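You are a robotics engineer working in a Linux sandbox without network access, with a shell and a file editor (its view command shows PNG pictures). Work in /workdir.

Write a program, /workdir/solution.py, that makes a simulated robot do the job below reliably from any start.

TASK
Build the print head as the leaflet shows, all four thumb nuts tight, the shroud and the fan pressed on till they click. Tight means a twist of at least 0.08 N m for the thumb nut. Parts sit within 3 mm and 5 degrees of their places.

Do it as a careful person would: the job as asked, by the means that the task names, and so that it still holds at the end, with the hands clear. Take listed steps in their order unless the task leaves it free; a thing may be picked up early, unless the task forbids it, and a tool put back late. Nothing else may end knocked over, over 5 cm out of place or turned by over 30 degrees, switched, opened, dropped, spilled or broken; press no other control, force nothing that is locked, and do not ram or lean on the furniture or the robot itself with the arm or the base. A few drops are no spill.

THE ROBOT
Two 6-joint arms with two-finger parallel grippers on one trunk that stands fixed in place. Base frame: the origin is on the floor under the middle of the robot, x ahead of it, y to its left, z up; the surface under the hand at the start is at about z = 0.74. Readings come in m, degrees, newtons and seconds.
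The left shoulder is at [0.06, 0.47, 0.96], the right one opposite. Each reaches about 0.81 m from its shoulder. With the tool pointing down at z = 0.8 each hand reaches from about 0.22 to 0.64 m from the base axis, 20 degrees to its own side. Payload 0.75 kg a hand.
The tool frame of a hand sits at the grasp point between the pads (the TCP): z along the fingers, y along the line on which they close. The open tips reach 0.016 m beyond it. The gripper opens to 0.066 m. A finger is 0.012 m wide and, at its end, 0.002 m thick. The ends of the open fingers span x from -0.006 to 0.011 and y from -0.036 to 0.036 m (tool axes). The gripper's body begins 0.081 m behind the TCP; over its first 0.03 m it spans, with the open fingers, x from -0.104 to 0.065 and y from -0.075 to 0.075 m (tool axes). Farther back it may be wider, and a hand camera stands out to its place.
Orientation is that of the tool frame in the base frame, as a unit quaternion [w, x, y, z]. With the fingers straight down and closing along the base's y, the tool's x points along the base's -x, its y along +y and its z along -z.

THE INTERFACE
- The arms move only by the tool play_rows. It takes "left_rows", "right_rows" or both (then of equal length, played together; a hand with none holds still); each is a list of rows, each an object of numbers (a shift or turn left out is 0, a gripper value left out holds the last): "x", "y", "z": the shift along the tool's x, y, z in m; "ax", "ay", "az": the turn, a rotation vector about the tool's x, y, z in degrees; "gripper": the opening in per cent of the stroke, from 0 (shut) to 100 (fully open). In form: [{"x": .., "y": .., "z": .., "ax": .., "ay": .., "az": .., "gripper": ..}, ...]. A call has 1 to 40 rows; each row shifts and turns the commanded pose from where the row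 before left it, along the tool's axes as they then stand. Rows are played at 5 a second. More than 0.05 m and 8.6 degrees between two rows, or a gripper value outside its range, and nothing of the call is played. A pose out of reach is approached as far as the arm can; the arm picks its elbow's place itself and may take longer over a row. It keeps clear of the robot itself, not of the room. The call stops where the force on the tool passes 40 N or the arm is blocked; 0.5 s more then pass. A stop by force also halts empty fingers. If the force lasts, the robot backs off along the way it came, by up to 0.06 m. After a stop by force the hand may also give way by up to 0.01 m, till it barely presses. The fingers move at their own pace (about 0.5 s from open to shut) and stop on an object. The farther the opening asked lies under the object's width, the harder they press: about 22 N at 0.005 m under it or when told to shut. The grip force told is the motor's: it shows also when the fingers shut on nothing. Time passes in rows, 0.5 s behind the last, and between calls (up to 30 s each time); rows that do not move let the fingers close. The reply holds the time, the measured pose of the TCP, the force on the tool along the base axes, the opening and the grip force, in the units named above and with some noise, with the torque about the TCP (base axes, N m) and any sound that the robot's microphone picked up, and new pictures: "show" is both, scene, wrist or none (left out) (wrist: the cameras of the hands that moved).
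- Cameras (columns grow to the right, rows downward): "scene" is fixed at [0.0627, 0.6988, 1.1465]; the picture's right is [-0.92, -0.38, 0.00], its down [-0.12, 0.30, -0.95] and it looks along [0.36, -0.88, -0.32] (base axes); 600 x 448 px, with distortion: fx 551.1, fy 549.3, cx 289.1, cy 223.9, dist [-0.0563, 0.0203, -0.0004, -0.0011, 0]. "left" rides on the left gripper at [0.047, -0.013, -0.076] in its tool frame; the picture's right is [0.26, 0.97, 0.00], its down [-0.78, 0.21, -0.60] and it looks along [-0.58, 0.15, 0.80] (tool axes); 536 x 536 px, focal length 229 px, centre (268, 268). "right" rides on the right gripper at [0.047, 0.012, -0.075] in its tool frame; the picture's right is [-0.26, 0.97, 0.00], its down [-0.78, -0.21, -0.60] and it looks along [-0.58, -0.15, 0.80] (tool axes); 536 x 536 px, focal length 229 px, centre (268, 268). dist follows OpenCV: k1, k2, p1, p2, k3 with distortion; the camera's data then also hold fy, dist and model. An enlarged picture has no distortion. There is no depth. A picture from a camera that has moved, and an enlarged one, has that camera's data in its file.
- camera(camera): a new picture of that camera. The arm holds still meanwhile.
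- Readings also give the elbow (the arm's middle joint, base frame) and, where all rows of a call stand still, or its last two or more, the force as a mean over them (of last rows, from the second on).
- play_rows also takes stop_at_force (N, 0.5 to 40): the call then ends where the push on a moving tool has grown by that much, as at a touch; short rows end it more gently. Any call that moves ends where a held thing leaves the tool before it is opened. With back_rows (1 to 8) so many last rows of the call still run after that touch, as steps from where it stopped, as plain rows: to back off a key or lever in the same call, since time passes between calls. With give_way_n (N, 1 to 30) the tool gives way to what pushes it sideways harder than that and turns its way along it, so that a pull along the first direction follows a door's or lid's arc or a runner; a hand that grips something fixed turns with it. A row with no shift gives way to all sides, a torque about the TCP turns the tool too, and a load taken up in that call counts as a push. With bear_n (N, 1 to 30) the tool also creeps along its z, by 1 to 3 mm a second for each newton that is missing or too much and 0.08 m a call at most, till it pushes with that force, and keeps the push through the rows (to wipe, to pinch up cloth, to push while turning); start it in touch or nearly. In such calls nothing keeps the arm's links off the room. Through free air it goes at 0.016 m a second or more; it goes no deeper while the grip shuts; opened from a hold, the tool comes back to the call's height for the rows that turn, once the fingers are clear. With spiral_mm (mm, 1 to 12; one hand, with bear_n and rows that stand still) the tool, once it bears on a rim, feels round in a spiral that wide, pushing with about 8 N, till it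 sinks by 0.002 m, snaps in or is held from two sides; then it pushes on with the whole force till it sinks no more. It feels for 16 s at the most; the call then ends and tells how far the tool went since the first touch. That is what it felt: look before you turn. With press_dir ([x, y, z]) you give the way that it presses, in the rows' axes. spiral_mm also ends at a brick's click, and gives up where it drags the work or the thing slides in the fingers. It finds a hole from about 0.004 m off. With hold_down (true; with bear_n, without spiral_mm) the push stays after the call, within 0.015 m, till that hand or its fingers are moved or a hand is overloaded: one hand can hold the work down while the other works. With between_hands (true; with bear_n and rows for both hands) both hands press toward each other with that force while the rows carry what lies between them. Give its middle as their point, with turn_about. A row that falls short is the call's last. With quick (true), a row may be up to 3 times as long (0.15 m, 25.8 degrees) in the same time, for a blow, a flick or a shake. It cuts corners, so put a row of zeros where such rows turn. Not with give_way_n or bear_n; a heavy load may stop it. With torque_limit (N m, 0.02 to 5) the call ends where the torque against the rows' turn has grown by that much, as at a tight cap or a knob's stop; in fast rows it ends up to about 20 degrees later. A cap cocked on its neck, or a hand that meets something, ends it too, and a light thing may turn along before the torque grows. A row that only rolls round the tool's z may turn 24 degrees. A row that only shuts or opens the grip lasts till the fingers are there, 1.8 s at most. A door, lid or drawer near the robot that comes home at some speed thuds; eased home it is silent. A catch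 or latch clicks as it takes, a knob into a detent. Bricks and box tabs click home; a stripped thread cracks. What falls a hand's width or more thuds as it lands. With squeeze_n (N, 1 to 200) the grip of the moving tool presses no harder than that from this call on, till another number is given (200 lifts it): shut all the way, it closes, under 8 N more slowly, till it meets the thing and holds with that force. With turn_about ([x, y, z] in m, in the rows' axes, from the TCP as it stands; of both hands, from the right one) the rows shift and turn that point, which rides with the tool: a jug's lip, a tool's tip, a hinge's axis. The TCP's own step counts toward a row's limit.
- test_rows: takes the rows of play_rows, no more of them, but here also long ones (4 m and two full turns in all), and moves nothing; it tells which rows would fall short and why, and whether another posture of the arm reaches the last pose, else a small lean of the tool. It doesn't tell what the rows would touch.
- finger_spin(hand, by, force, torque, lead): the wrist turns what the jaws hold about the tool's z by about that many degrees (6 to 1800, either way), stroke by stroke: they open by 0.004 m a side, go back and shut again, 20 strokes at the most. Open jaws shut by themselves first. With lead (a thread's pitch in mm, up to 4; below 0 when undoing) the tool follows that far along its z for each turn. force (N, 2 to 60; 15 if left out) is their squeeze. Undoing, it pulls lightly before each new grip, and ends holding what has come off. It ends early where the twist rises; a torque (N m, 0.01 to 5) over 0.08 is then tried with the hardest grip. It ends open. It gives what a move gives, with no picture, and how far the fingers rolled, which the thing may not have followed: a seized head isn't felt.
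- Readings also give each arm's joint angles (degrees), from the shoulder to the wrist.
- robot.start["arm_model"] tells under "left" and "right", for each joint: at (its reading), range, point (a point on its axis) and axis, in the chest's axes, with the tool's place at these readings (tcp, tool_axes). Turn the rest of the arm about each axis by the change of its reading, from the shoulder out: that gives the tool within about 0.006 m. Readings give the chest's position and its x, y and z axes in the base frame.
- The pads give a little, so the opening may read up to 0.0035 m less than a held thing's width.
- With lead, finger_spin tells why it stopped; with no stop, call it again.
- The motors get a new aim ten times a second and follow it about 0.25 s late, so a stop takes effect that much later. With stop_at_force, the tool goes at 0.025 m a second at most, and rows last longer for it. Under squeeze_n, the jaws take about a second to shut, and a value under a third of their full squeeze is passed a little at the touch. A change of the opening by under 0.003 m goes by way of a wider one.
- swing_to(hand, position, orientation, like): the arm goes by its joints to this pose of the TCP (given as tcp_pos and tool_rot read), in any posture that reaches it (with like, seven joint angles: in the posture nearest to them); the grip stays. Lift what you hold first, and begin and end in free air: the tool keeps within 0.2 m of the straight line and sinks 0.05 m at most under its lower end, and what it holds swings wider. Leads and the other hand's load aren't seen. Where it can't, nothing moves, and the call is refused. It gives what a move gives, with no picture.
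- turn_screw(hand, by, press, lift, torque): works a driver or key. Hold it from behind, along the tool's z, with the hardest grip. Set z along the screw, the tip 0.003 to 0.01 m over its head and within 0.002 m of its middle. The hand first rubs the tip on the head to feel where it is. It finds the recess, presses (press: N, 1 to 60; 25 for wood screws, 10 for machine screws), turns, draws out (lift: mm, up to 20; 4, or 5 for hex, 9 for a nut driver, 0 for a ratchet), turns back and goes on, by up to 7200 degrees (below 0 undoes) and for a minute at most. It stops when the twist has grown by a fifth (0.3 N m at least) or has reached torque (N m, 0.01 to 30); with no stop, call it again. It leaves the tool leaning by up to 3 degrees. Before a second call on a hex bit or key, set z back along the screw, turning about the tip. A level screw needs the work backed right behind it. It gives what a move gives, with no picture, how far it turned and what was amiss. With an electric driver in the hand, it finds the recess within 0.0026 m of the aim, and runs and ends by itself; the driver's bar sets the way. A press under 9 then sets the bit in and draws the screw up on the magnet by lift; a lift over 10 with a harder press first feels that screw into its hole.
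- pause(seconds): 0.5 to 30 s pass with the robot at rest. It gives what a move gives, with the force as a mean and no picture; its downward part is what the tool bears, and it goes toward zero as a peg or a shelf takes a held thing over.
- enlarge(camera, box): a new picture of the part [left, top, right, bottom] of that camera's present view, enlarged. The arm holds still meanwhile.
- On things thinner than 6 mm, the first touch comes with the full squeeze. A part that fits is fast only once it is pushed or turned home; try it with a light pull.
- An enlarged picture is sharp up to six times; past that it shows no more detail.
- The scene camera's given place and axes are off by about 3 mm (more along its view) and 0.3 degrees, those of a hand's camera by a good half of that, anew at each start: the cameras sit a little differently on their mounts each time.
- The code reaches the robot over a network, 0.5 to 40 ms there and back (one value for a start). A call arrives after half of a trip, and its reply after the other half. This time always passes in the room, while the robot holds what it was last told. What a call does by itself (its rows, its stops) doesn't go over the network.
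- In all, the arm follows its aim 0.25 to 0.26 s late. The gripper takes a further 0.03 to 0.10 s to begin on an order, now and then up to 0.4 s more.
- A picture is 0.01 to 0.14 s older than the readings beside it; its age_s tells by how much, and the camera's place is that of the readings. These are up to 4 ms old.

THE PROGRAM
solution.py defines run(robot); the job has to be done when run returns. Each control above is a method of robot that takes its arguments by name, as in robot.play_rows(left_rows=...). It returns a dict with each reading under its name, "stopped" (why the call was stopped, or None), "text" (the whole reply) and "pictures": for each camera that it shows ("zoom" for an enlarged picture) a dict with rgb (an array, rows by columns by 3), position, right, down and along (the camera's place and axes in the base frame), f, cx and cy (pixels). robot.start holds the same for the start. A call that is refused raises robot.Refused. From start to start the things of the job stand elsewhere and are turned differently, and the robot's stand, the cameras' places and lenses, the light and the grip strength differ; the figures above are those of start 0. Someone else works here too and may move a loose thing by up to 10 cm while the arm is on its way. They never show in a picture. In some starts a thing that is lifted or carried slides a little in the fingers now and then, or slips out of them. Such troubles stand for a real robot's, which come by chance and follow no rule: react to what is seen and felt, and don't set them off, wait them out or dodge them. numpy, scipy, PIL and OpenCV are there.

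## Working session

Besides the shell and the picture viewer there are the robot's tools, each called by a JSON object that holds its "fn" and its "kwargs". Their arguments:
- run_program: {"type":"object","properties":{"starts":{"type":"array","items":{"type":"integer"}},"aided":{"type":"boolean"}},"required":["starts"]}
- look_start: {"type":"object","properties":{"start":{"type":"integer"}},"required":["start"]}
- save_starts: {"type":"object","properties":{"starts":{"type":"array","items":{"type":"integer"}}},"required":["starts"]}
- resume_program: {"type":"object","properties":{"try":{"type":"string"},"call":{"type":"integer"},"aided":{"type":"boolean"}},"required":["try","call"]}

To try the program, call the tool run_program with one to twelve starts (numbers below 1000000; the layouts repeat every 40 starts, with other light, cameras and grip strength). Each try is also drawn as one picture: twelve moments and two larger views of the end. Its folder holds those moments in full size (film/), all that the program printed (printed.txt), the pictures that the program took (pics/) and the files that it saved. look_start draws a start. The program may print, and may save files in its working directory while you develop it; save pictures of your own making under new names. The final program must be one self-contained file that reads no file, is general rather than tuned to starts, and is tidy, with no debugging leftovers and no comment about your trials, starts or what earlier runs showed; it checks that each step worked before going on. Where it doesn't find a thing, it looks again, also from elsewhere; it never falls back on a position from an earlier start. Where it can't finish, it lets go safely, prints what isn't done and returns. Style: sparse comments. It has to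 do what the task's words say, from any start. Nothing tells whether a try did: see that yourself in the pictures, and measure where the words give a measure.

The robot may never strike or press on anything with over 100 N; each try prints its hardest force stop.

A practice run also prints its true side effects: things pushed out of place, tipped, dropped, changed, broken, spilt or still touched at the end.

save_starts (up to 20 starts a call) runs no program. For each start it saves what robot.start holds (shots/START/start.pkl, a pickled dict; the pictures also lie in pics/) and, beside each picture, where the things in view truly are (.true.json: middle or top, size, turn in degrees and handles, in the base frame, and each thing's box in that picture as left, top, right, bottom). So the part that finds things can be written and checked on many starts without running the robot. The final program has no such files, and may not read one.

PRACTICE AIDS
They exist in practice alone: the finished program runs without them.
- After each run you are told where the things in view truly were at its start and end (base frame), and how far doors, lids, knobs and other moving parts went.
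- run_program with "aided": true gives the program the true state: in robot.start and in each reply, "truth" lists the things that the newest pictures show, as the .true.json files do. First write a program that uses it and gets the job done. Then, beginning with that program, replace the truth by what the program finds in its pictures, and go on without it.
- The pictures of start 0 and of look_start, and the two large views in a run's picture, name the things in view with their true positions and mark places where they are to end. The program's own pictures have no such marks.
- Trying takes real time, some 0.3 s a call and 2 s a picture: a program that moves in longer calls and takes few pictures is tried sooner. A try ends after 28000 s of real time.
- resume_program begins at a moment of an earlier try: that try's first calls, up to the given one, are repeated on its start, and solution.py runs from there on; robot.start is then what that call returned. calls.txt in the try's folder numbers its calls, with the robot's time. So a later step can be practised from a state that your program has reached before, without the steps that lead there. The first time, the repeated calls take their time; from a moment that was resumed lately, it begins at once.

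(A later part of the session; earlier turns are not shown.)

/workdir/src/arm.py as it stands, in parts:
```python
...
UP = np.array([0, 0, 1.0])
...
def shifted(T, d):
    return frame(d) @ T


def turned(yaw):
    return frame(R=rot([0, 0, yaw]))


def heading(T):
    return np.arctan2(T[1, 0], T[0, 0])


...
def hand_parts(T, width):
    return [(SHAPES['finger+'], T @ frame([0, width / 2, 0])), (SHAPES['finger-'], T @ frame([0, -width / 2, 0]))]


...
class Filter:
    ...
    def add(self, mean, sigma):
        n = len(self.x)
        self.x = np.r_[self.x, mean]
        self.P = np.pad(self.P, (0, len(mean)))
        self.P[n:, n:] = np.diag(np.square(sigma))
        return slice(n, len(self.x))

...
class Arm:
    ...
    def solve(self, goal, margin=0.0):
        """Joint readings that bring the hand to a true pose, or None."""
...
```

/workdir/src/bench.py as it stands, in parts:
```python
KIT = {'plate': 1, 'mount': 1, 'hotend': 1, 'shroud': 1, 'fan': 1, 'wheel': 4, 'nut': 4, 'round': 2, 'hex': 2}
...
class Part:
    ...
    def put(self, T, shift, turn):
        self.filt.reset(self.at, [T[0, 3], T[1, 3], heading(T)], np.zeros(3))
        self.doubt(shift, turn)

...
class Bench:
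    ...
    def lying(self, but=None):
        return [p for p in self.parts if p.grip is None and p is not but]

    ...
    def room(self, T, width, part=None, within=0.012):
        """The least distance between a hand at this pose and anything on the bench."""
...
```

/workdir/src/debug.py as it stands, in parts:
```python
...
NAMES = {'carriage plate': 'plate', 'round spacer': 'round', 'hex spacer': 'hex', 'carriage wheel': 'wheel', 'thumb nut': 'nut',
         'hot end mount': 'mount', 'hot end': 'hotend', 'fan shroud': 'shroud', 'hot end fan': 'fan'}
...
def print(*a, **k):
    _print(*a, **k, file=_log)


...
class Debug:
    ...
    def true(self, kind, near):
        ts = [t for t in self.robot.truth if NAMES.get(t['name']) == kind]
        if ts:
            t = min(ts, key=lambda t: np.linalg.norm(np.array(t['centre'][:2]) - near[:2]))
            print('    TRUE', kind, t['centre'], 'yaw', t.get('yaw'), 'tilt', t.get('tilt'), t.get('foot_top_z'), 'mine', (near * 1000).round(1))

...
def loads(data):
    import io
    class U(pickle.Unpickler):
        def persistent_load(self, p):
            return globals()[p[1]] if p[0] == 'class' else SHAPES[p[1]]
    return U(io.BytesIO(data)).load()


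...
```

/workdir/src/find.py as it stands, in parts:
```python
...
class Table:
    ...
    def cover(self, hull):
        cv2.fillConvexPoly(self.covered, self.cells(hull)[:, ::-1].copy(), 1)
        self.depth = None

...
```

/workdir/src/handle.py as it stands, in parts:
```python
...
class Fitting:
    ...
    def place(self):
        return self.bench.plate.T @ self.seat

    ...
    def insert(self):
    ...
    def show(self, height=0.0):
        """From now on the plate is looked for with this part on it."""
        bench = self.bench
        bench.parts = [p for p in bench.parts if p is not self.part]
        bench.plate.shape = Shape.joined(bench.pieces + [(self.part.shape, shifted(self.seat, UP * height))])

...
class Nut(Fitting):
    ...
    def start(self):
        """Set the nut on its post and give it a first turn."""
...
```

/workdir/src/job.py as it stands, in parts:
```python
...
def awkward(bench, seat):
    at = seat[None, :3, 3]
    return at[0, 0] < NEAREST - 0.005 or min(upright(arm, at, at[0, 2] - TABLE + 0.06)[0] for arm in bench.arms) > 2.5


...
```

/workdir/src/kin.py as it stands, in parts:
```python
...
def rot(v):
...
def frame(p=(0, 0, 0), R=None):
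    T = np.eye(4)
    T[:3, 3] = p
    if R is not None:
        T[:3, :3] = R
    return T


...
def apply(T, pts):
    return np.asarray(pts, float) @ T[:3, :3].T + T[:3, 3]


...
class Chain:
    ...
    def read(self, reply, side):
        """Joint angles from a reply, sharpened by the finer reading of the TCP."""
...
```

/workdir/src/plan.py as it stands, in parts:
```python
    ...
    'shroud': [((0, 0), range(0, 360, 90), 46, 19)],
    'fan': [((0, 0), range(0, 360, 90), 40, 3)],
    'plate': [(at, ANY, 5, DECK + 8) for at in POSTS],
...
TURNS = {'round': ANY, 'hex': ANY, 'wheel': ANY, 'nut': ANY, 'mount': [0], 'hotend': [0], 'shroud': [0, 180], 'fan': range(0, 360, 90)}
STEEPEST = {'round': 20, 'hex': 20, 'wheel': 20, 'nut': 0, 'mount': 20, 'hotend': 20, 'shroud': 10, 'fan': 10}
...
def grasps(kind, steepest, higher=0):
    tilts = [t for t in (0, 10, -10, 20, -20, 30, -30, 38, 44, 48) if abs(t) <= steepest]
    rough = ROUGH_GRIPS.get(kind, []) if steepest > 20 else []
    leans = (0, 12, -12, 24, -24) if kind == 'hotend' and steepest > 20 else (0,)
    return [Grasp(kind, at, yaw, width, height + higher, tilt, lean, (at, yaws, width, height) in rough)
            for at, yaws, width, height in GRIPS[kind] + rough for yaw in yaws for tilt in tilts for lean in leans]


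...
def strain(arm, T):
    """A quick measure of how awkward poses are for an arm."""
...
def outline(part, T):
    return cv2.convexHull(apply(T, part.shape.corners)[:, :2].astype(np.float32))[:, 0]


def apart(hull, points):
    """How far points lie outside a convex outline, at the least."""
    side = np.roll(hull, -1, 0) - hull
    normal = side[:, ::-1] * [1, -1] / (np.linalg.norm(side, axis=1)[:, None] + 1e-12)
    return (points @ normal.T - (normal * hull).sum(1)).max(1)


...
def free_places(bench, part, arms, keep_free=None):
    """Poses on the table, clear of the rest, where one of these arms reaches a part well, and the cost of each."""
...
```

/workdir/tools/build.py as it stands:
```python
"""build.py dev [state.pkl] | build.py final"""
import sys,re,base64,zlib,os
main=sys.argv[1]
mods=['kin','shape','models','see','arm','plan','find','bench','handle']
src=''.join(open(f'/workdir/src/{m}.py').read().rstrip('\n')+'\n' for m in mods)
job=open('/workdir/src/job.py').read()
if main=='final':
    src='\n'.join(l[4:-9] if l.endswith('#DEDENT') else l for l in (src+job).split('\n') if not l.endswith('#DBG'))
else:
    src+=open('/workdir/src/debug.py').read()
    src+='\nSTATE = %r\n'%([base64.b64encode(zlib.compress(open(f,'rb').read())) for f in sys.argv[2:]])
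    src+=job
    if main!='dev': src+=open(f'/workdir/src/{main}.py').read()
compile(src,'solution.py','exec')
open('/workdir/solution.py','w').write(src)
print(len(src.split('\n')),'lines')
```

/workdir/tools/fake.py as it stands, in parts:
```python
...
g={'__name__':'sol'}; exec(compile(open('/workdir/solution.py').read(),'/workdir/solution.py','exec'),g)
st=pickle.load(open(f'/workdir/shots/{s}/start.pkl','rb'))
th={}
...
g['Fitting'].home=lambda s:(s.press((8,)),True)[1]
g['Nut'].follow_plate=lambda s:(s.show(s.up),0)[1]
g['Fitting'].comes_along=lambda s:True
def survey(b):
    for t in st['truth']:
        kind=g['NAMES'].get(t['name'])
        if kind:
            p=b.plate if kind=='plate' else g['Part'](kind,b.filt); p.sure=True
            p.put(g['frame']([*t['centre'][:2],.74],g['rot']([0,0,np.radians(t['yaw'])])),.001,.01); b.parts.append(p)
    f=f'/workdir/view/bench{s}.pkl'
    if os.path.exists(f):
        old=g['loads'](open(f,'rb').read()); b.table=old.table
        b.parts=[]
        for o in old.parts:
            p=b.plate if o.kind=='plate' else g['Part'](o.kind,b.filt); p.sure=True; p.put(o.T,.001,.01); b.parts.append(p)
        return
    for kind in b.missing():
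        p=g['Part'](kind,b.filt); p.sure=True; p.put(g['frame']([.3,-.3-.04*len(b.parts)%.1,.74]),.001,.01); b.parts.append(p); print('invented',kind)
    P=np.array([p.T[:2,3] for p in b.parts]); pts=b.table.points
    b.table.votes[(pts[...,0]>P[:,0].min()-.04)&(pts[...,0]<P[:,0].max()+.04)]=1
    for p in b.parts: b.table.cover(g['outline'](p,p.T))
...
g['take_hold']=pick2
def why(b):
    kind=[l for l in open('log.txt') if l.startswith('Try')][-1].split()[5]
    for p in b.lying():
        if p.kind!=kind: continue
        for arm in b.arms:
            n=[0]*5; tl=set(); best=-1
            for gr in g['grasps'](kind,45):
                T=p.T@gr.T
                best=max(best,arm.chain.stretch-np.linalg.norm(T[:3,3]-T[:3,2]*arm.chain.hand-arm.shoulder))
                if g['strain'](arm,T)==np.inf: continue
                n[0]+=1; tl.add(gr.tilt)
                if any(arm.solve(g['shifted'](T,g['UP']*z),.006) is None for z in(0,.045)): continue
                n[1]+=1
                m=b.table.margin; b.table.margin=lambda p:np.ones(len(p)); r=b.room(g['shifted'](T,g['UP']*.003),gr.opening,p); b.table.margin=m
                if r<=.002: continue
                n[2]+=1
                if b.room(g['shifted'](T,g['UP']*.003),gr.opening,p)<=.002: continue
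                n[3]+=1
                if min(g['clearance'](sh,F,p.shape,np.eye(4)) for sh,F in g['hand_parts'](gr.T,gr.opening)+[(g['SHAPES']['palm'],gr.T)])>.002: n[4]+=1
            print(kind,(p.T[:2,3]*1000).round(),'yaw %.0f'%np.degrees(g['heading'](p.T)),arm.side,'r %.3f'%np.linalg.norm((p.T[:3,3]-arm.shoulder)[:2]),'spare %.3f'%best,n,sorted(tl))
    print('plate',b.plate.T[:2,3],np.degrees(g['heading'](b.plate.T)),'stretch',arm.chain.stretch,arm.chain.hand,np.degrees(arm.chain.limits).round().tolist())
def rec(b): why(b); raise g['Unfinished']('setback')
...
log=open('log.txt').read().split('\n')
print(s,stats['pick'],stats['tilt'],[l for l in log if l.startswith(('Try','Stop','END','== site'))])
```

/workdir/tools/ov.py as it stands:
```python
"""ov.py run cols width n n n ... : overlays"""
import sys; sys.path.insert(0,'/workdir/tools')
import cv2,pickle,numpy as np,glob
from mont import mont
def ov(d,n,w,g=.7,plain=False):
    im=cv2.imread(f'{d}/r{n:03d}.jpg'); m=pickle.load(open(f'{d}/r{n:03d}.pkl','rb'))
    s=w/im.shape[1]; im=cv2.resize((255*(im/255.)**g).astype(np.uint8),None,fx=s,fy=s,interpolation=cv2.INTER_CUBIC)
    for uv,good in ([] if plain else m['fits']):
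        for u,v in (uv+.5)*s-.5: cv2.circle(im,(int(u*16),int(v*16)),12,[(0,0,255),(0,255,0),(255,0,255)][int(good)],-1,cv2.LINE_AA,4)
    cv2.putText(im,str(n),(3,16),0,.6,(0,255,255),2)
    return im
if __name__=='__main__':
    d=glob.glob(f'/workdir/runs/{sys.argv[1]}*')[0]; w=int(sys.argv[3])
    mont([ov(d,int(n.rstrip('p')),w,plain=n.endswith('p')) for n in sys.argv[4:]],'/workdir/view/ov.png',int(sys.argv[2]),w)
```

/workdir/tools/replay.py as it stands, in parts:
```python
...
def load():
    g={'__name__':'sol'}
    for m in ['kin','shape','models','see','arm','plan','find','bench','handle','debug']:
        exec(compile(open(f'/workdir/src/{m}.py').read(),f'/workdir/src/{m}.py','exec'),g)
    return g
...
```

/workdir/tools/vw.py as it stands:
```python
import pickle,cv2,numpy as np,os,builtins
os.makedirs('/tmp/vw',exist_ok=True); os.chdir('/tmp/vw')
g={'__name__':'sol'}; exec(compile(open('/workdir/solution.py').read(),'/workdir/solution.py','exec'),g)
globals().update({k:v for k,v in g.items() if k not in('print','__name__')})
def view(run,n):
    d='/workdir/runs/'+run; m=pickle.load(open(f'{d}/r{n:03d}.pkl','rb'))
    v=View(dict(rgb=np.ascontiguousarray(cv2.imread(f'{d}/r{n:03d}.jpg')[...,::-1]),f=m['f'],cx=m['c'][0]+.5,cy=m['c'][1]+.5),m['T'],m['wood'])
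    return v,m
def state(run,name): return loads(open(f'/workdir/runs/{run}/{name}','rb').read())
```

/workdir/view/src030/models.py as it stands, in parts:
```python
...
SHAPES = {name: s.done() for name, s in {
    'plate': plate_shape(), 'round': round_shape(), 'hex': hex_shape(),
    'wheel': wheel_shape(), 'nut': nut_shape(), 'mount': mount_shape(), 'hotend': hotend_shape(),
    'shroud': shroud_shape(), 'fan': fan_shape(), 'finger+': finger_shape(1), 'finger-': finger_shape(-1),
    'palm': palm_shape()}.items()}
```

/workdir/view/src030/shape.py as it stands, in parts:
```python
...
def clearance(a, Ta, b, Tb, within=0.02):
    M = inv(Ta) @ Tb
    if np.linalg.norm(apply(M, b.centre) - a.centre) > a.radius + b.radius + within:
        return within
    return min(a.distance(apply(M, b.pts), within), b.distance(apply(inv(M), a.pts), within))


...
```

View /workdir/view/a.png

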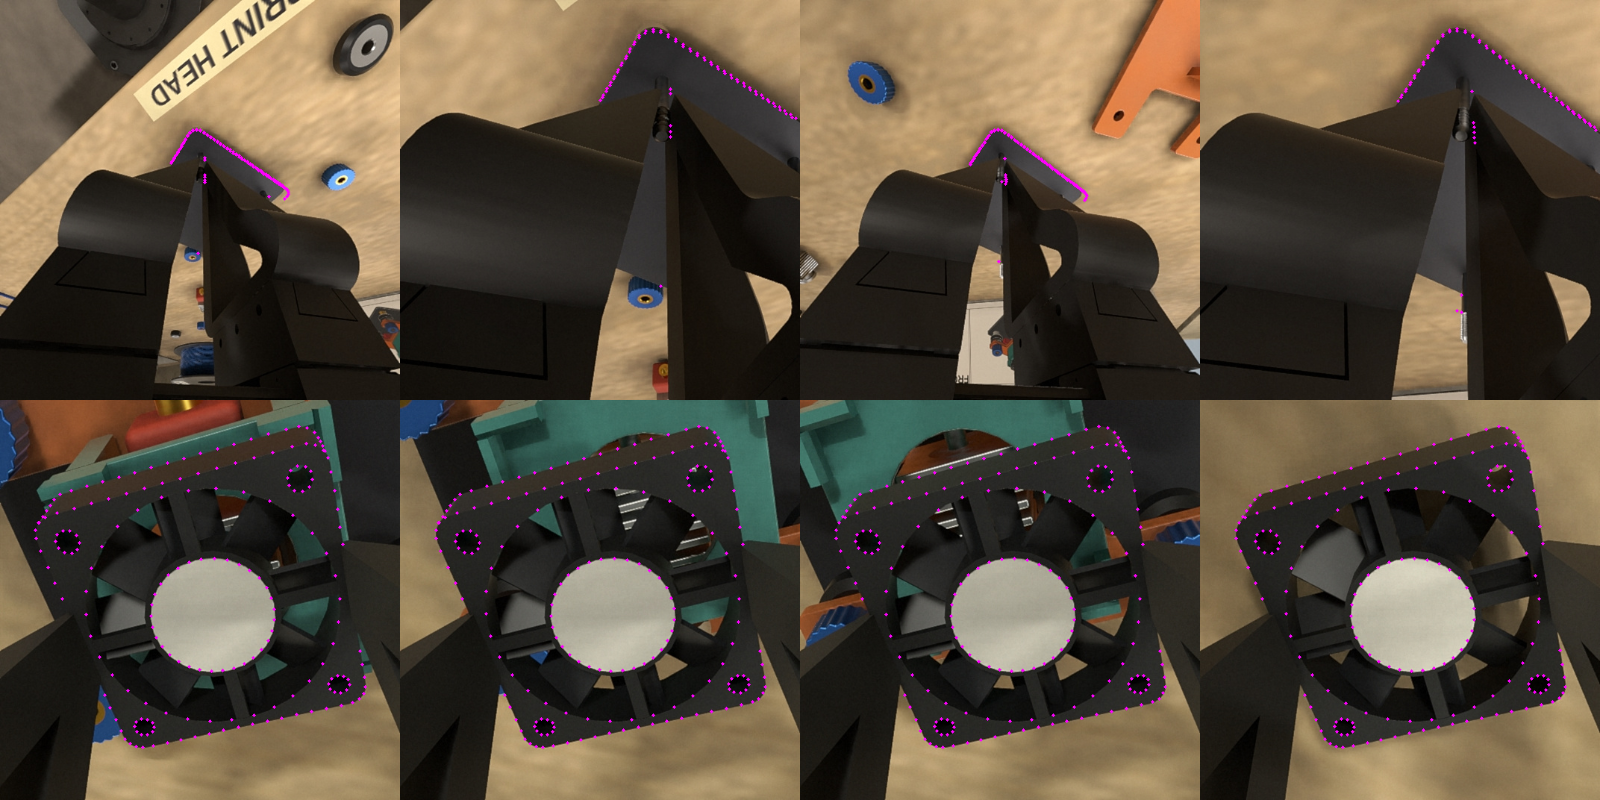

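```bash
cd /workdir; ls view/bench*.pkl; cat > /tmp/lay.py <<'EOF'
import sys,json; sys.path.insert(0,'/workdir/tools')
from vw import *
np.set_printoptions(precision=3,suppress=True)
allp=[]
for s in range(20):
    th={}
    for c in ['scene','left','right']:
        for t in json.load(open(f'/workdir/shots/{s}/pics/000_{c}.true.json'))['things']: th[tuple(t['centre'])]=t
    P=[]
    for t in th.values():
        k=NAMES.get(t['name'])
        if k:
            T=frame([*t['centre'][:2],.74],rot([0,0,np.radians(t['yaw'])]))
            P.append((k,T,cv2.convexHull(apply(T,SHAPES[k].corners)[:,:2].astype(np.float32))[:,0]))
    g_=sorted((round(1000*max(apart(a[2],b[2]).min(),apart(b[2],a[2]).min()) if 0 else 1000*min(apart(a[2],b[2]).min(),apart(b[2],a[2]).min())),a[0],b[0]) for i,a in enumerate(P) for b in P[:i])
    X=np.array([p[1][:2,3] for p in P]); allp+= [(s,p[0],*p[1][:2,3]) for p in P]
    d=np.minimum(np.hypot(X[:,0]-.06,X[:,1]-.47),np.hypot(X[:,0]-.06,X[:,1]+.47))
    print(s,len(P),X.min(0),X.max(0),'far %.3f'%d.max(),P[d.argmax()][0],g_[:3])
pickle.dump(allp,open('/workdir/view/allp.pkl','wb'))
for k in KIT:
    X=np.array([p[2:] for p in allp if p[1]==k]); print(k,len(X),X.min(0),X.max(0),X.mean(0))
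EOF
python3 /tmp/lay.py
```

```text
view/bench1.pkl
view/bench12.pkl
view/bench16.pkl
view/bench18.pkl
view/bench19.pkl
view/bench2.pkl
view/bench3.pkl
view/bench5.pkl
view/bench7.pkl
view/bench9.pkl
0 16 [ 0.305 -0.312] [0.605 0.201] far 0.666 nut [(27, 'hex', 'wheel'), (29, 'hex', 'plate'), (30, 'hotend', 'round')]
1 16 [ 0.271 -0.355] [0.61  0.296] far 0.702 hotend [(21, 'hex', 'round'), (31, 'nut', 'wheel'), (34, 'shroud', 'mount')]
2 16 [ 0.251 -0.323] [0.615 0.12 ] far 0.684 plate [(16, 'shroud', 'wheel'), (25, 'hex', 'wheel'), (27, 'mount', 'plate')]
3 16 [ 0.263 -0.189] [0.558 0.381] far 0.625 shroud [(19, 'hex', 'wheel'), (25, 'wheel', 'hex'), (34, 'hotend', 'hex')]
4 16 [ 0.263 -0.399] [0.582 0.237] far 0.694 nut [(22, 'nut', 'hex'), (26, 'hex', 'round'), (32, 'wheel', 'hex')]
5 16 [ 0.273 -0.232] [0.634 0.245] far 0.706 wheel [(22, 'hex', 'plate'), (23, 'nut', 'plate'), (24, 'nut', 'wheel')]
6 16 [ 0.274 -0.395] [0.624 0.311] far 0.686 hex [(24, 'nut', 'plate'), (32, 'hotend', 'hex'), (34, 'shroud', 'nut')]
7 16 [ 0.245 -0.364] [0.577 0.227] far 0.673 nut [(27, 'nut', 'nut'), (29, 'hex', 'plate'), (34, 'nut', 'round')]
8 16 [ 0.326 -0.307] [0.652 0.246] far 0.704 hex [(28, 'round', 'round'), (30, 'nut', 'nut'), (35, 'hotend', 'mount')]
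9 16 [ 0.304 -0.355] [0.663 0.289] far 0.680 wheel [(29, 'hex', 'round'), (33, 'hotend', 'hex'), (43, 'wheel', 'wheel')]
10 16 [ 0.254 -0.446] [0.553 0.253] far 0.654 wheel [(26, 'shroud', 'plate'), (27, 'nut', 'nut'), (39, 'mount', 'round')]
11 16 [ 0.31  -0.375] [0.648 0.245] far 0.703 plate [(39, 'round', 'plate'), (40, 'hex', 'hex'), (41, 'hex', 'round')]
12 16 [ 0.291 -0.163] [0.589 0.252] far 0.619 wheel [(27, 'hotend', 'round'), (31, 'nut', 'plate'), (31, 'nut', 'wheel')]
13 16 [ 0.244 -0.252] [0.589 0.324] far 0.657 round [(21, 'hex', 'wheel'), (32, 'wheel', 'wheel'), (41, 'nut', 'nut')]
14 16 [ 0.266 -0.153] [0.623 0.366] far 0.721 nut [(27, 'wheel', 'wheel'), (28, 'wheel', 'plate'), (29, 'nut', 'plate')]
15 16 [ 0.194 -0.407] [0.567 0.186] far 0.623 hex [(24, 'nut', 'wheel'), (27, 'nut', 'wheel'), (46, 'hotend', 'plate')]
16 16 [ 0.296 -0.291] [0.656 0.402] far 0.673 nut [(25, 'nut', 'round'), (33, 'nut', 'hex'), (34, 'hex', 'plate')]
17 16 [ 0.247 -0.396] [0.601 0.174] far 0.683 hex [(23, 'hex', 'wheel'), (35, 'nut', 'round'), (38, 'nut', 'nut')]
18 16 [ 0.335 -0.208] [0.665 0.31 ] far 0.699 hex [(33, 'wheel', 'wheel'), (42, 'shroud', 'nut'), (43, 'hotend', 'hex')]
19 16 [ 0.328 -0.335] [0.668 0.289] far 0.721 nut [(28, 'mount', 'plate'), (29, 'nut', 'nut'), (32, 'nut', 'wheel')]
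plate 20 [ 0.405 -0.232] [0.591 0.367] [0.495 0.019]
mount 20 [0.415 0.011] [0.605 0.329] [0.503 0.215]
hotend 20 [ 0.276 -0.171] [0.605 0.366] [0.413 0.106]
shroud 20 [ 0.307 -0.399] [0.619 0.118] [ 0.487 -0.15 ]
fan 1 [ 0.502 -0.171] [ 0.502 -0.171] [ 0.502 -0.171]
wheel 80 [ 0.194 -0.407] [0.668 0.381] [ 0.423 -0.097]
nut 80 [ 0.247 -0.446] [0.651 0.182] [ 0.439 -0.111]
round 39 [ 0.244 -0.193] [0.63  0.318] [0.403 0.089]
hex 40 [ 0.226 -0.128] [0.665 0.402] [0.399 0.119]
```

```bash
cd /workdir; python3 - <<'EOF'
s=open('tools/fake.py').read()
s=s.replace("st=pickle.load(open(f'/workdir/shots/{s}/start.pkl','rb'))","st=pickle.load(open(f'/workdir/shots/{s%20}/start.pkl','rb')); rng=np.random.default_rng(s)")
s=s.replace("f'/workdir/shots/{s}/pics","f'/workdir/shots/{s%20}/pics")
s=s.replace("def survey(b):\n","""def synth(b):
    pool=pickle.load(open('/workdir/view/allp.pkl','rb')); hulls=[]; x0=rng.uniform(.2,.29)
    for kind,n in g['KIT'].items():
        X=np.array([p[2:] for p in pool if p[1]==(kind if kind!='fan' else 'nut')])
        for _ in range(n):
            while True:
                xy=X[rng.integers(len(X))]+rng.normal(0,.04,2)
                p=b.plate if kind=='plate' else g['Part'](kind,b.filt) if 0 else None
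                T=g['frame']([*xy,.74],g['rot']([0,0,rng.uniform(0,6.3)]))
                h=g['cv2'].convexHull(g['apply'](T,g['SHAPES'][kind].corners)[:,:2].astype(np.float32))[:,0]
                if np.hypot(xy[0]-.06,abs(xy[1])-.47)<.725 and x0<h[:,0].min()+.01 and h[:,0].max()<x0+.43 and abs(xy[1])<.45 and all(min(g['apart'](h,o).min(),g['apart'](o,h).min())>.016 for o in hulls): break
            hulls.append(h); p=p or g['Part'](kind,b.filt); p.sure=True; p.put(T,.001,.01); b.parts.append(p)
    pts=b.table.points
    b.table.votes[(pts[...,0]>x0-.045)&(pts[...,0]<x0+.47)&(np.abs(pts[...,1])<.42)]=1
    for p in b.parts: b.table.cover(g['outline'](p,p.T))
    for a in b.arms: b.filt.x[a.offsets]=rng.normal(0,np.radians([.6,.6,1,2.3,2.3,2.5])); b.filt.x[a.shift]=rng.normal(0,.003,3)
def survey(b):
    if s>=100: return synth(b)
""")
s=s.replace("g['Nut'].follow_plate=lambda s:(s.show(s.up),0)[1]","""def fp(s):
    s.show(s.up); P=g['frame'](s.place[:3,3]); s.bench.plate.put(P@g['turned'](-np.radians(rng.exponential(2)))@g['inv'](P)@s.bench.plate.T,.001,.01)
g['Nut'].follow_plate=fp
g['press_shroud']=lambda b:None
g['Fitting'].review=lambda s:(0,0)
g['Fitting'].off=lambda s:(0,0)""")
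s=s.replace("[l for l in log if l.startswith(('Try','Stop','END','== site'))]","sum(l.startswith('== site') for l in log),sum('slid' in l for l in log),[l[:60] for l in log if l.startswith(('Try','Stop','END'))]")
open('tools/fake.py','w').write(s)
EOF
sed -i "s/'fan': \[((0, 0), range(0, 360, 90), 40, 3)\]/'fan': [((0, 0), range(0, 360, 90), 40, 2)]/" src/plan.py; python3 tools/build.py dev
time (seq 100 139 | OMP_NUM_THREADS=1 OPENBLAS_NUM_THREADS=1 xargs -P2 -I{} sh -c 'timeout 200 python3 tools/fake.py {} 2>&1 | cut -c1-250') > /tmp/fake.txt 2>&1; grep -c END /tmp/fake.txt; grep -v -E "^[0-9]+ .*\['END" /tmp/fake.txt;  grep -E "^[0-9]+ .*\['END" /tmp/fake.txt | sed -E 's/\[.*\] ([0-9]+ [0-9]+) \[.END clock ([0-9]+).*/\1 \2/' | tr '\n' ';'
```

```text
2166 lines
37
LIMIT right [  65.   38.   93. -177.   -6.  170.]
Traceback (most recent call last):
  File "/workdir/tools/fake.py", line 120, in <module>
    g['run'](R())
    ~~~~~~~~^^^^^
  File "/workdir/solution.py", line 2151, in run
    persist(bench, build, *steps[0])
    ~~~~~~~^^^^^^^^^^^^^^^^^^^^^^^^^
  File "/workdir/solution.py", line 2130, in persist
    recover(bench)
    ~~~~~~~^^^^^^^
  File "/workdir/tools/fake.py", line 117, in rec
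    def rec(b): why(b); raise g['Unfinished']('setback')
                ~~~^^^
  File "/workdir/tools/fake.py", line 116, in why
    print('plate',b.plate.T[:2,3],np.degrees(g['heading'](b.plate.T)),'stretch',arm.chain.stretch,arm.chain.hand,np.degrees(arm.chain.limits).round().tolist())
                                                                                ^^^
UnboundLocalError: cannot access local variable 'arm' where it is not associated with a value
Traceback (most recent call last):
  File "/workdir/tools/fake.py", line 120, in <module>
    g['run'](R())
    ~~~~~~~~^^^^^
  File "/workdir/solution.py", line 2151, in run
    persist(bench, build, *steps[0])
    ~~~~~~~^^^^^^^^^^^^^^^^^^^^^^^^^
  File "/workdir/solution.py", line 2130, in persist
    recover(bench)
    ~~~~~~~^^^^^^^
  File "/workdir/tools/fake.py", line 117, in rec
    def rec(b): why(b); raise g['Unfinished']('setback')
                ~~~^^^
  File "/workdir/tools/fake.py", line 116, in why
    print('plate',b.plate.T[:2,3],np.degrees(g['heading'](b.plate.T)),'stretch',arm.chain.stretch,arm.chain.hand,np.degrees(arm.chain.limits).round().tolist())
                                                                                ^^^
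UnboundLocalError: cannot access local variable 'arm' where it is not associated with a value
Traceback (most recent call last):
  File "/workdir/tools/fake.py", line 120, in <module>
    g['run'](R())
    ~~~~~~~~^^^^^
  File "/workdir/solution.py", line 2151, in run
    persist(bench, build, *steps[0])
    ~~~~~~~^^^^^^^^^^^^^^^^^^^^^^^^^
  File "/workdir/solution.py", line 2130, in persist
    recover(bench)
    ~~~~~~~^^^^^^^
  File "/workdir/tools/fake.py", line 117, in rec
    def rec(b): why(b); raise g['Unfinished']('setback')
                ~~~^^^
  File "/workdir/tools/fake.py", line 116, in why
    print('plate',b.plate.T[:2,3],np.degrees(g['heading'](b.plate.T)),'stretch',arm.chain.stretch,arm.chain.hand,np.degrees(arm.chain.limits).round().tolist())
                                                                                ^^^
UnboundLocalError: cannot access local variable 'arm' where it is not associated with a value

real	5m10.454s
user	10m11.058s
sys	0m1.547s
101 20 2 0 773;100 21 3 1 810;102 24 1 0 838;103 27 2 0 868;104 19 1 0 750;105 19 2 0 772;106 20 1 0 767;107 25 0 0 862;108 27 1 0 898;109 21 2 0 786;110 19 2 0 759;111 18 2 1 727;112 18 1 0 752;113 22 0 0 799;114 19 1 0 732;115 18 2 0 733;116 25 1 0 817;117 20 2 0 750;118 25 2 0 836;120 20 1 0 783;121 25 1 0 851;122 20 1 0 766;123 25 1 0 839;125 24 1 0 808;126 23 1 0 803;127 20 2 0 771;128 20 2 1 788;129 23 0 0 846;130 23 1 0 805;132 24 0 0 857;131 26 1 0 886;133 18 2 0 738;134 22 1 0 806;136 23 1 0 825;135 22 2 0 792;137 19 1 0 754;138 21 1 0 786;
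```

```bash
cd /workdir; for s in 119 124 139; do echo == $s; grep -E '^==|Try' /tmp/fk$s/log.txt | tail -4 | cut -c1-150; done; cat src/kin.py
```

```text
== 119
== pick wheel [ 412.27 -416.44] right tilt 0 0 width 0.024 clock 188
== pick wheel [ 449.05 -147.99] right tilt 0 0 width 0.024 clock 211
== pick wheel [298.87  53.18] right tilt 10 0 width 0.024 clock 235
Trying again: there is no mount within reach.
== 124
== pick nut [ 302.56 -359.96] right tilt -10 0 width 0.019399999999999997 clock 539
== pick nut [ 302.56 -359.96] right tilt -10 0 width 0.019399999999999997 clock 548
== pick nut [ 302.55 -359.96] right tilt -10 0 width 0.019399999999999997 clock 558
Trying again: there is no nut within reach.
== 139
== pick wheel [370.67 101.98] right tilt 20 0 width 0.024 clock 185
== pick wheel [ 615.1  -100.18] right tilt 30 0 width 0.024 clock 209
== pick wheel [ 365.  -247.5] right tilt 0 0 width 0.024 clock 233
Trying again: there is no mount within reach.
import itertools

import numpy as np
from scipy.spatial.transform import Rotation


def rot(v):
    v = np.asarray(v, float)
    a = np.sqrt(v @ v)
    if a < 1e-12:
        return np.eye(3)
    x, y, z = v / a
    K = np.array([[0, -z, y], [z, 0, -x], [-y, x, 0]])
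    return np.eye(3) + np.sin(a) * K + (1 - np.cos(a)) * K @ K


def rotvec(R):
    return Rotation.from_matrix(R).as_rotvec()


def frame(p=(0, 0, 0), R=None):
    T = np.eye(4)
    T[:3, 3] = p
    if R is not None:
        T[:3, :3] = R
    return T


def inv(T):
    return frame(-T[:3, :3].T @ T[:3, 3], T[:3, :3].T)


def apply(T, pts):
    return np.asarray(pts, float) @ T[:3, :3].T + T[:3, 3]


def gap(A, B):
    return np.r_[A[:3, 3] - B[:3, 3], rotvec(A[:3, :3] @ B[:3, :3].T)]


class Chain:
    def __init__(self, start, side):
        m = start['arm_model'][side]
        self.used = [0, 1, 3, 4, 5, 6]
        chest = np.array(start['chest position'])
        self.q0 = np.radians(m['at'])[self.used]
        self.limits = np.radians(m['range'])[self.used]
        self.points = np.array(m['point'])[self.used] + chest
        self.axes = np.array(m['axis'])[self.used]
        self.axes /= np.linalg.norm(self.axes, axis=1)[:, None]
        self.home = frame(m['tcp'] + chest, Rotation.from_matrix(np.array(m['tool_axes']).T).as_matrix())
        S, E, W = self.points[[1, 2, 4]]
        self.upper, self.fore, self.hand = (np.linalg.norm(v) for v in (E - S, W - E, self.home[:3, 3] - W))
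        self.stretch = self.upper + self.fore

    @property
    def clockwise(self):
        return np.sign(self.axes[5] @ self.home[:3, 2])

    def links(self, q):
        T, points, axes = np.eye(4), [], []
        for p, a, d in zip(self.points, self.axes, q - self.q0):
            points.append(apply(T, p))
            axes.append(T[:3, :3] @ a)
            R = rot(a * d)
            T = T @ frame(p - R @ p, R)
        return T @ self.home, np.array(points), np.array(axes)

    def fk(self, q):
        return self.links(q)[0]

    def jacobian(self, q):
        T, points, axes = self.links(q)
        return T, np.vstack([np.cross(axes, T[:3, 3] - points).T, axes.T])

    def ik(self, goal, q):
        q = q.copy()
        for _ in range(40):
            T, J = self.jacobian(q)
            e = gap(goal, T)
            if np.abs(e).max() < 1e-6:
                break
            step = np.linalg.solve(J.T @ J + 1e-6 * np.eye(6), J.T @ e)
            q += step * min(1, 0.3 / np.abs(step).max())
        return q

    def closed_ik(self, goal, margin):
        """The elbow-up posture with an unrolled forearm; None where the wrist is out of reach."""
        S, W, upper, fore = self.points[1], self.points[4], self.upper, self.fore
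        to = goal[:3, 3] - goal[:3, 2] * self.hand - S
        if not 0.2 < np.linalg.norm(to) < self.stretch - 0.004 - margin:
            return None

        def angles(v):
            d = np.linalg.norm(v)
            lift = np.arcsin(v[2] / d) + np.arccos((upper ** 2 + d * d - fore ** 2) / (2 * upper * d))
            return np.array([np.arctan2(v[1], v[0]) * self.axes[0, 2], -lift, -np.arccos((upper ** 2 + fore ** 2 - d * d) / (2 * upper * fore))])

        q = self.q0.copy()
        q[:3] += angles(to) - angles(W - S)
        q[3] = 0
        T, _, axes = self.links(q)
        for j, k in ((4, 2), (5, 0)):
            a, b = (v - axes[j] * (v @ axes[j]) for v in (T[:3, k], goal[:3, k]))
            q[j] += np.arctan2(axes[j] @ np.cross(a, b), a @ b)
            T, _, axes = self.links(q)
        q = self.ik(goal, q)
        return q if np.abs(gap(goal, self.fk(q))).max() < 1e-4 else None

    def read(self, reply, side):
        """Joint angles from a reply, sharpened by the finer reading of the TCP."""
        coarse = np.radians(reply[side + '_joint angles'])[self.used]
        T, J = self.jacobian(coarse)
        w = np.r_[[1 / 1e-4] * 3, [1 / 1e-3] * 3, [1 / 7e-4] * 6]
        b = np.r_[gap(read_pose(reply, side), T), np.zeros(6)]
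        return coarse + np.linalg.lstsq(np.vstack([J, np.eye(6)]) * w[:, None], b * w, rcond=None)[0]


def read_pose(reply, side):
    w, x, y, z = reply[side + '_tool_rot']
    return frame(reply[side + '_tcp_pos'], Rotation.from_quat([x, y, z, w]).as_matrix())
```

```bash
cd /workdir; python3 - <<'EOF'
s=open('tools/fake.py').read()
a=s.index("def why(b):"); b=s.index("def rec(b)")
s=s[:a]+'''fetch0=g['fetch']
def fetch2(b,kind,seat):
    parts=list(b.parts)
    try: return fetch0(b,kind,seat)
    except g['Setback']:
        b.parts=parts
        for a in b.arms: a.robot=None
        open('fail.pkl','wb').write(g['dumps']((b,kind,seat))); raise
g['fetch']=fetch2
'''+s[b:].replace("why(b); raise g['Unfinished']('setback')","print(s,'FAILED',[l for l in open('log.txt') if l.startswith('Try')]); os._exit(0)")
open('tools/fake.py','w').write(s)
open('tools/why.py','w').write('''import sys; sys.path.insert(0,'/workdir/tools')
from vw import *
np.set_printoptions(precision=3,suppress=True)
for s in sys.argv[1:]:
    b,kind,seat=loads(open(f'/tmp/fk{s}/fail.pkl','rb').read())
    print('####',s,kind,'plate',b.plate.T[:2,3],np.degrees(heading(b.plate.T)).round(),'seat',(b.plate.T@seat)[:3,3],awkward(b,b.plate.T@seat))
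    def funnel(arm,poses,p):
        n=[0]*6; tl=set()
        for T,gr,w in poses:
            if strain(arm,T)==np.inf: continue
            n[0]+=1; tl.add(gr.tilt)
            if any(arm.solve(shifted(T,UP*z),.0015) is None for z in(0,.045)): continue
            n[1]+=1
            m=b.table.margin; b.table.margin=lambda p:np.ones(len(p)); r=b.room(shifted(T,UP*.003),w,p); b.table.margin=m
            if r<=.002: continue
            n[2]+=1
            if b.room(shifted(T,UP*.003),w,p)<=.002: continue
            n[3]+=1
            if min(clearance(sh,F,p.shape,np.eye(4)) for sh,F in hand_parts(gr.onto,gr.opening)+[(SHAPES['palm'],gr.onto)])>.002: n[4]+=1
        return n[:5],sorted(tl)
    for p in b.lying():
        if p.kind!=kind: continue
        h=outline(p,p.T)
        print(kind,p.T[:2,3],'yaw %.0f'%np.degrees(heading(p.T)),sorted((round(1000*min(apart(h,outline(o,o.T)).min(),apart(outline(o,o.T),h).min())),o.kind) for o in b.lying(p))[:3])
        for arm in b.arms:
            print('  ',arm.side,'r %.3f'%np.linalg.norm((p.T[:3,3]-arm.shoulder)[:2]),funnel(arm,[(p.T@gr.onto,gr,gr.opening) for gr in grasps(kind,50)],p),'seat',funnel(arm,[(b.plate.T@seat@turned(np.radians(a))@gr.T,gr,gr.width+.008) for gr in grasps(kind,STEEPEST[kind])[:12] for a in TURNS[kind]],p))
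        seats,costs=free_places(b,p,b.arms); print('   free',len(costs)//18)
''')
EOF
echo 119 124 139 | tr ' ' '\n' | OMP_NUM_THREADS=1 xargs -P2 -I{} python3 tools/fake.py {}; python3 tools/why.py 119 124 139
```

```text
#### 119 mount plate [ 0.35 -0.2 ] -87.0 seat [ 0.35  -0.2    0.765] False
mount [0.557 0.361] yaw 6 [(160, 'hotend'), (244, 'shroud'), (277, 'nut')]
   left r 0.509 ([78, 76, 76, 69, 51], [-30, -20, -10, 0, 10, 20, 30, 38, 44, 48]) seat ([0, 0, 0, 0, 0], [])
   right r 0.968 ([0, 0, 0, 0, 0], []) seat ([10, 10, 10, 10, 6], [-20, -10, 0, 10, 20])
   free 204
#### 124 nut plate [ 0.38  -0.142] -173.0 seat [ 0.415 -0.107  0.773] False
nut [ 0.303 -0.36 ] yaw 170 [(160, 'plate'), (247, 'shroud'), (345, 'fan')]
   left r 0.865 ([0, 0, 0, 0, 0], []) seat ([0, 0, 0, 0, 0], [])
   right r 0.266 ([118, 106, 106, 106, 106], [-30, -20, -10, 10, 20, 30, 38, 44, 48]) seat ([288, 276, 276, 276, 276], [0])
   free 1050
nut [0.366 0.145] yaw 95 [(70, 'hotend'), (95, 'fan'), (192, 'shroud')]
   left r 0.446 ([234, 224, 221, 221, 221], [-30, -20, -10, 0, 10, 20, 30, 38, 44, 48]) seat ([0, 0, 0, 0, 0], [])
   right r 0.687 ([21, 13, 13, 13, 13], [-30, 30, 38, 44, 48]) seat ([288, 276, 276, 276, 276], [0])
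   free 1065
#### 139 mount plate [ 0.394 -0.098] -17.0 seat [ 0.394 -0.098  0.765] False
mount [0.593 0.238] yaw 83 [(126, 'fan'), (218, 'nut'), (242, 'hotend')]
   left r 0.581 ([59, 48, 48, 39, 28], [-30, -20, -10, 0, 10, 20, 30, 38, 44, 48]) seat ([0, 0, 0, 0, 0], [])
   right r 0.886 ([0, 0, 0, 0, 0], []) seat ([10, 10, 10, 10, 6], [-20, -10, 0, 10, 20])
   free 187
```

```bash
cd /workdir; ls; wc -l src/*.py; ls runs | tail -15
```

```text
cal0.pkl
cal12.pkl
cal5.pkl
exp1.py
exp2.py
exp3.py
fit1.pkl
o1.txt
pics
runs
shots
solution.py
src
start0
tools
view
   340 src/arm.py
   105 src/base.py
   237 src/bench.py
   137 src/debug.py
   113 src/find.py
   415 src/handle.py
   190 src/job.py
   122 src/kin.py
   132 src/models.py
   174 src/plan.py
   186 src/see.py
   122 src/shape.py
   110 src/t1.py
    35 src/t10.py
    18 src/t2.py
    19 src/t3.py
   144 src/t4.py
   191 src/t5.py
    21 src/t6.py
    26 src/t7.py
    33 src/t8.py
    86 src/t9.py
  2956 total
033_start1
034_start1
035_start1
036_start19
036_start40
036_start42
036_start43
036_start44
036_start45
036_start46
036_start47
036_start50
036_start51
036_start56
036_start8
```

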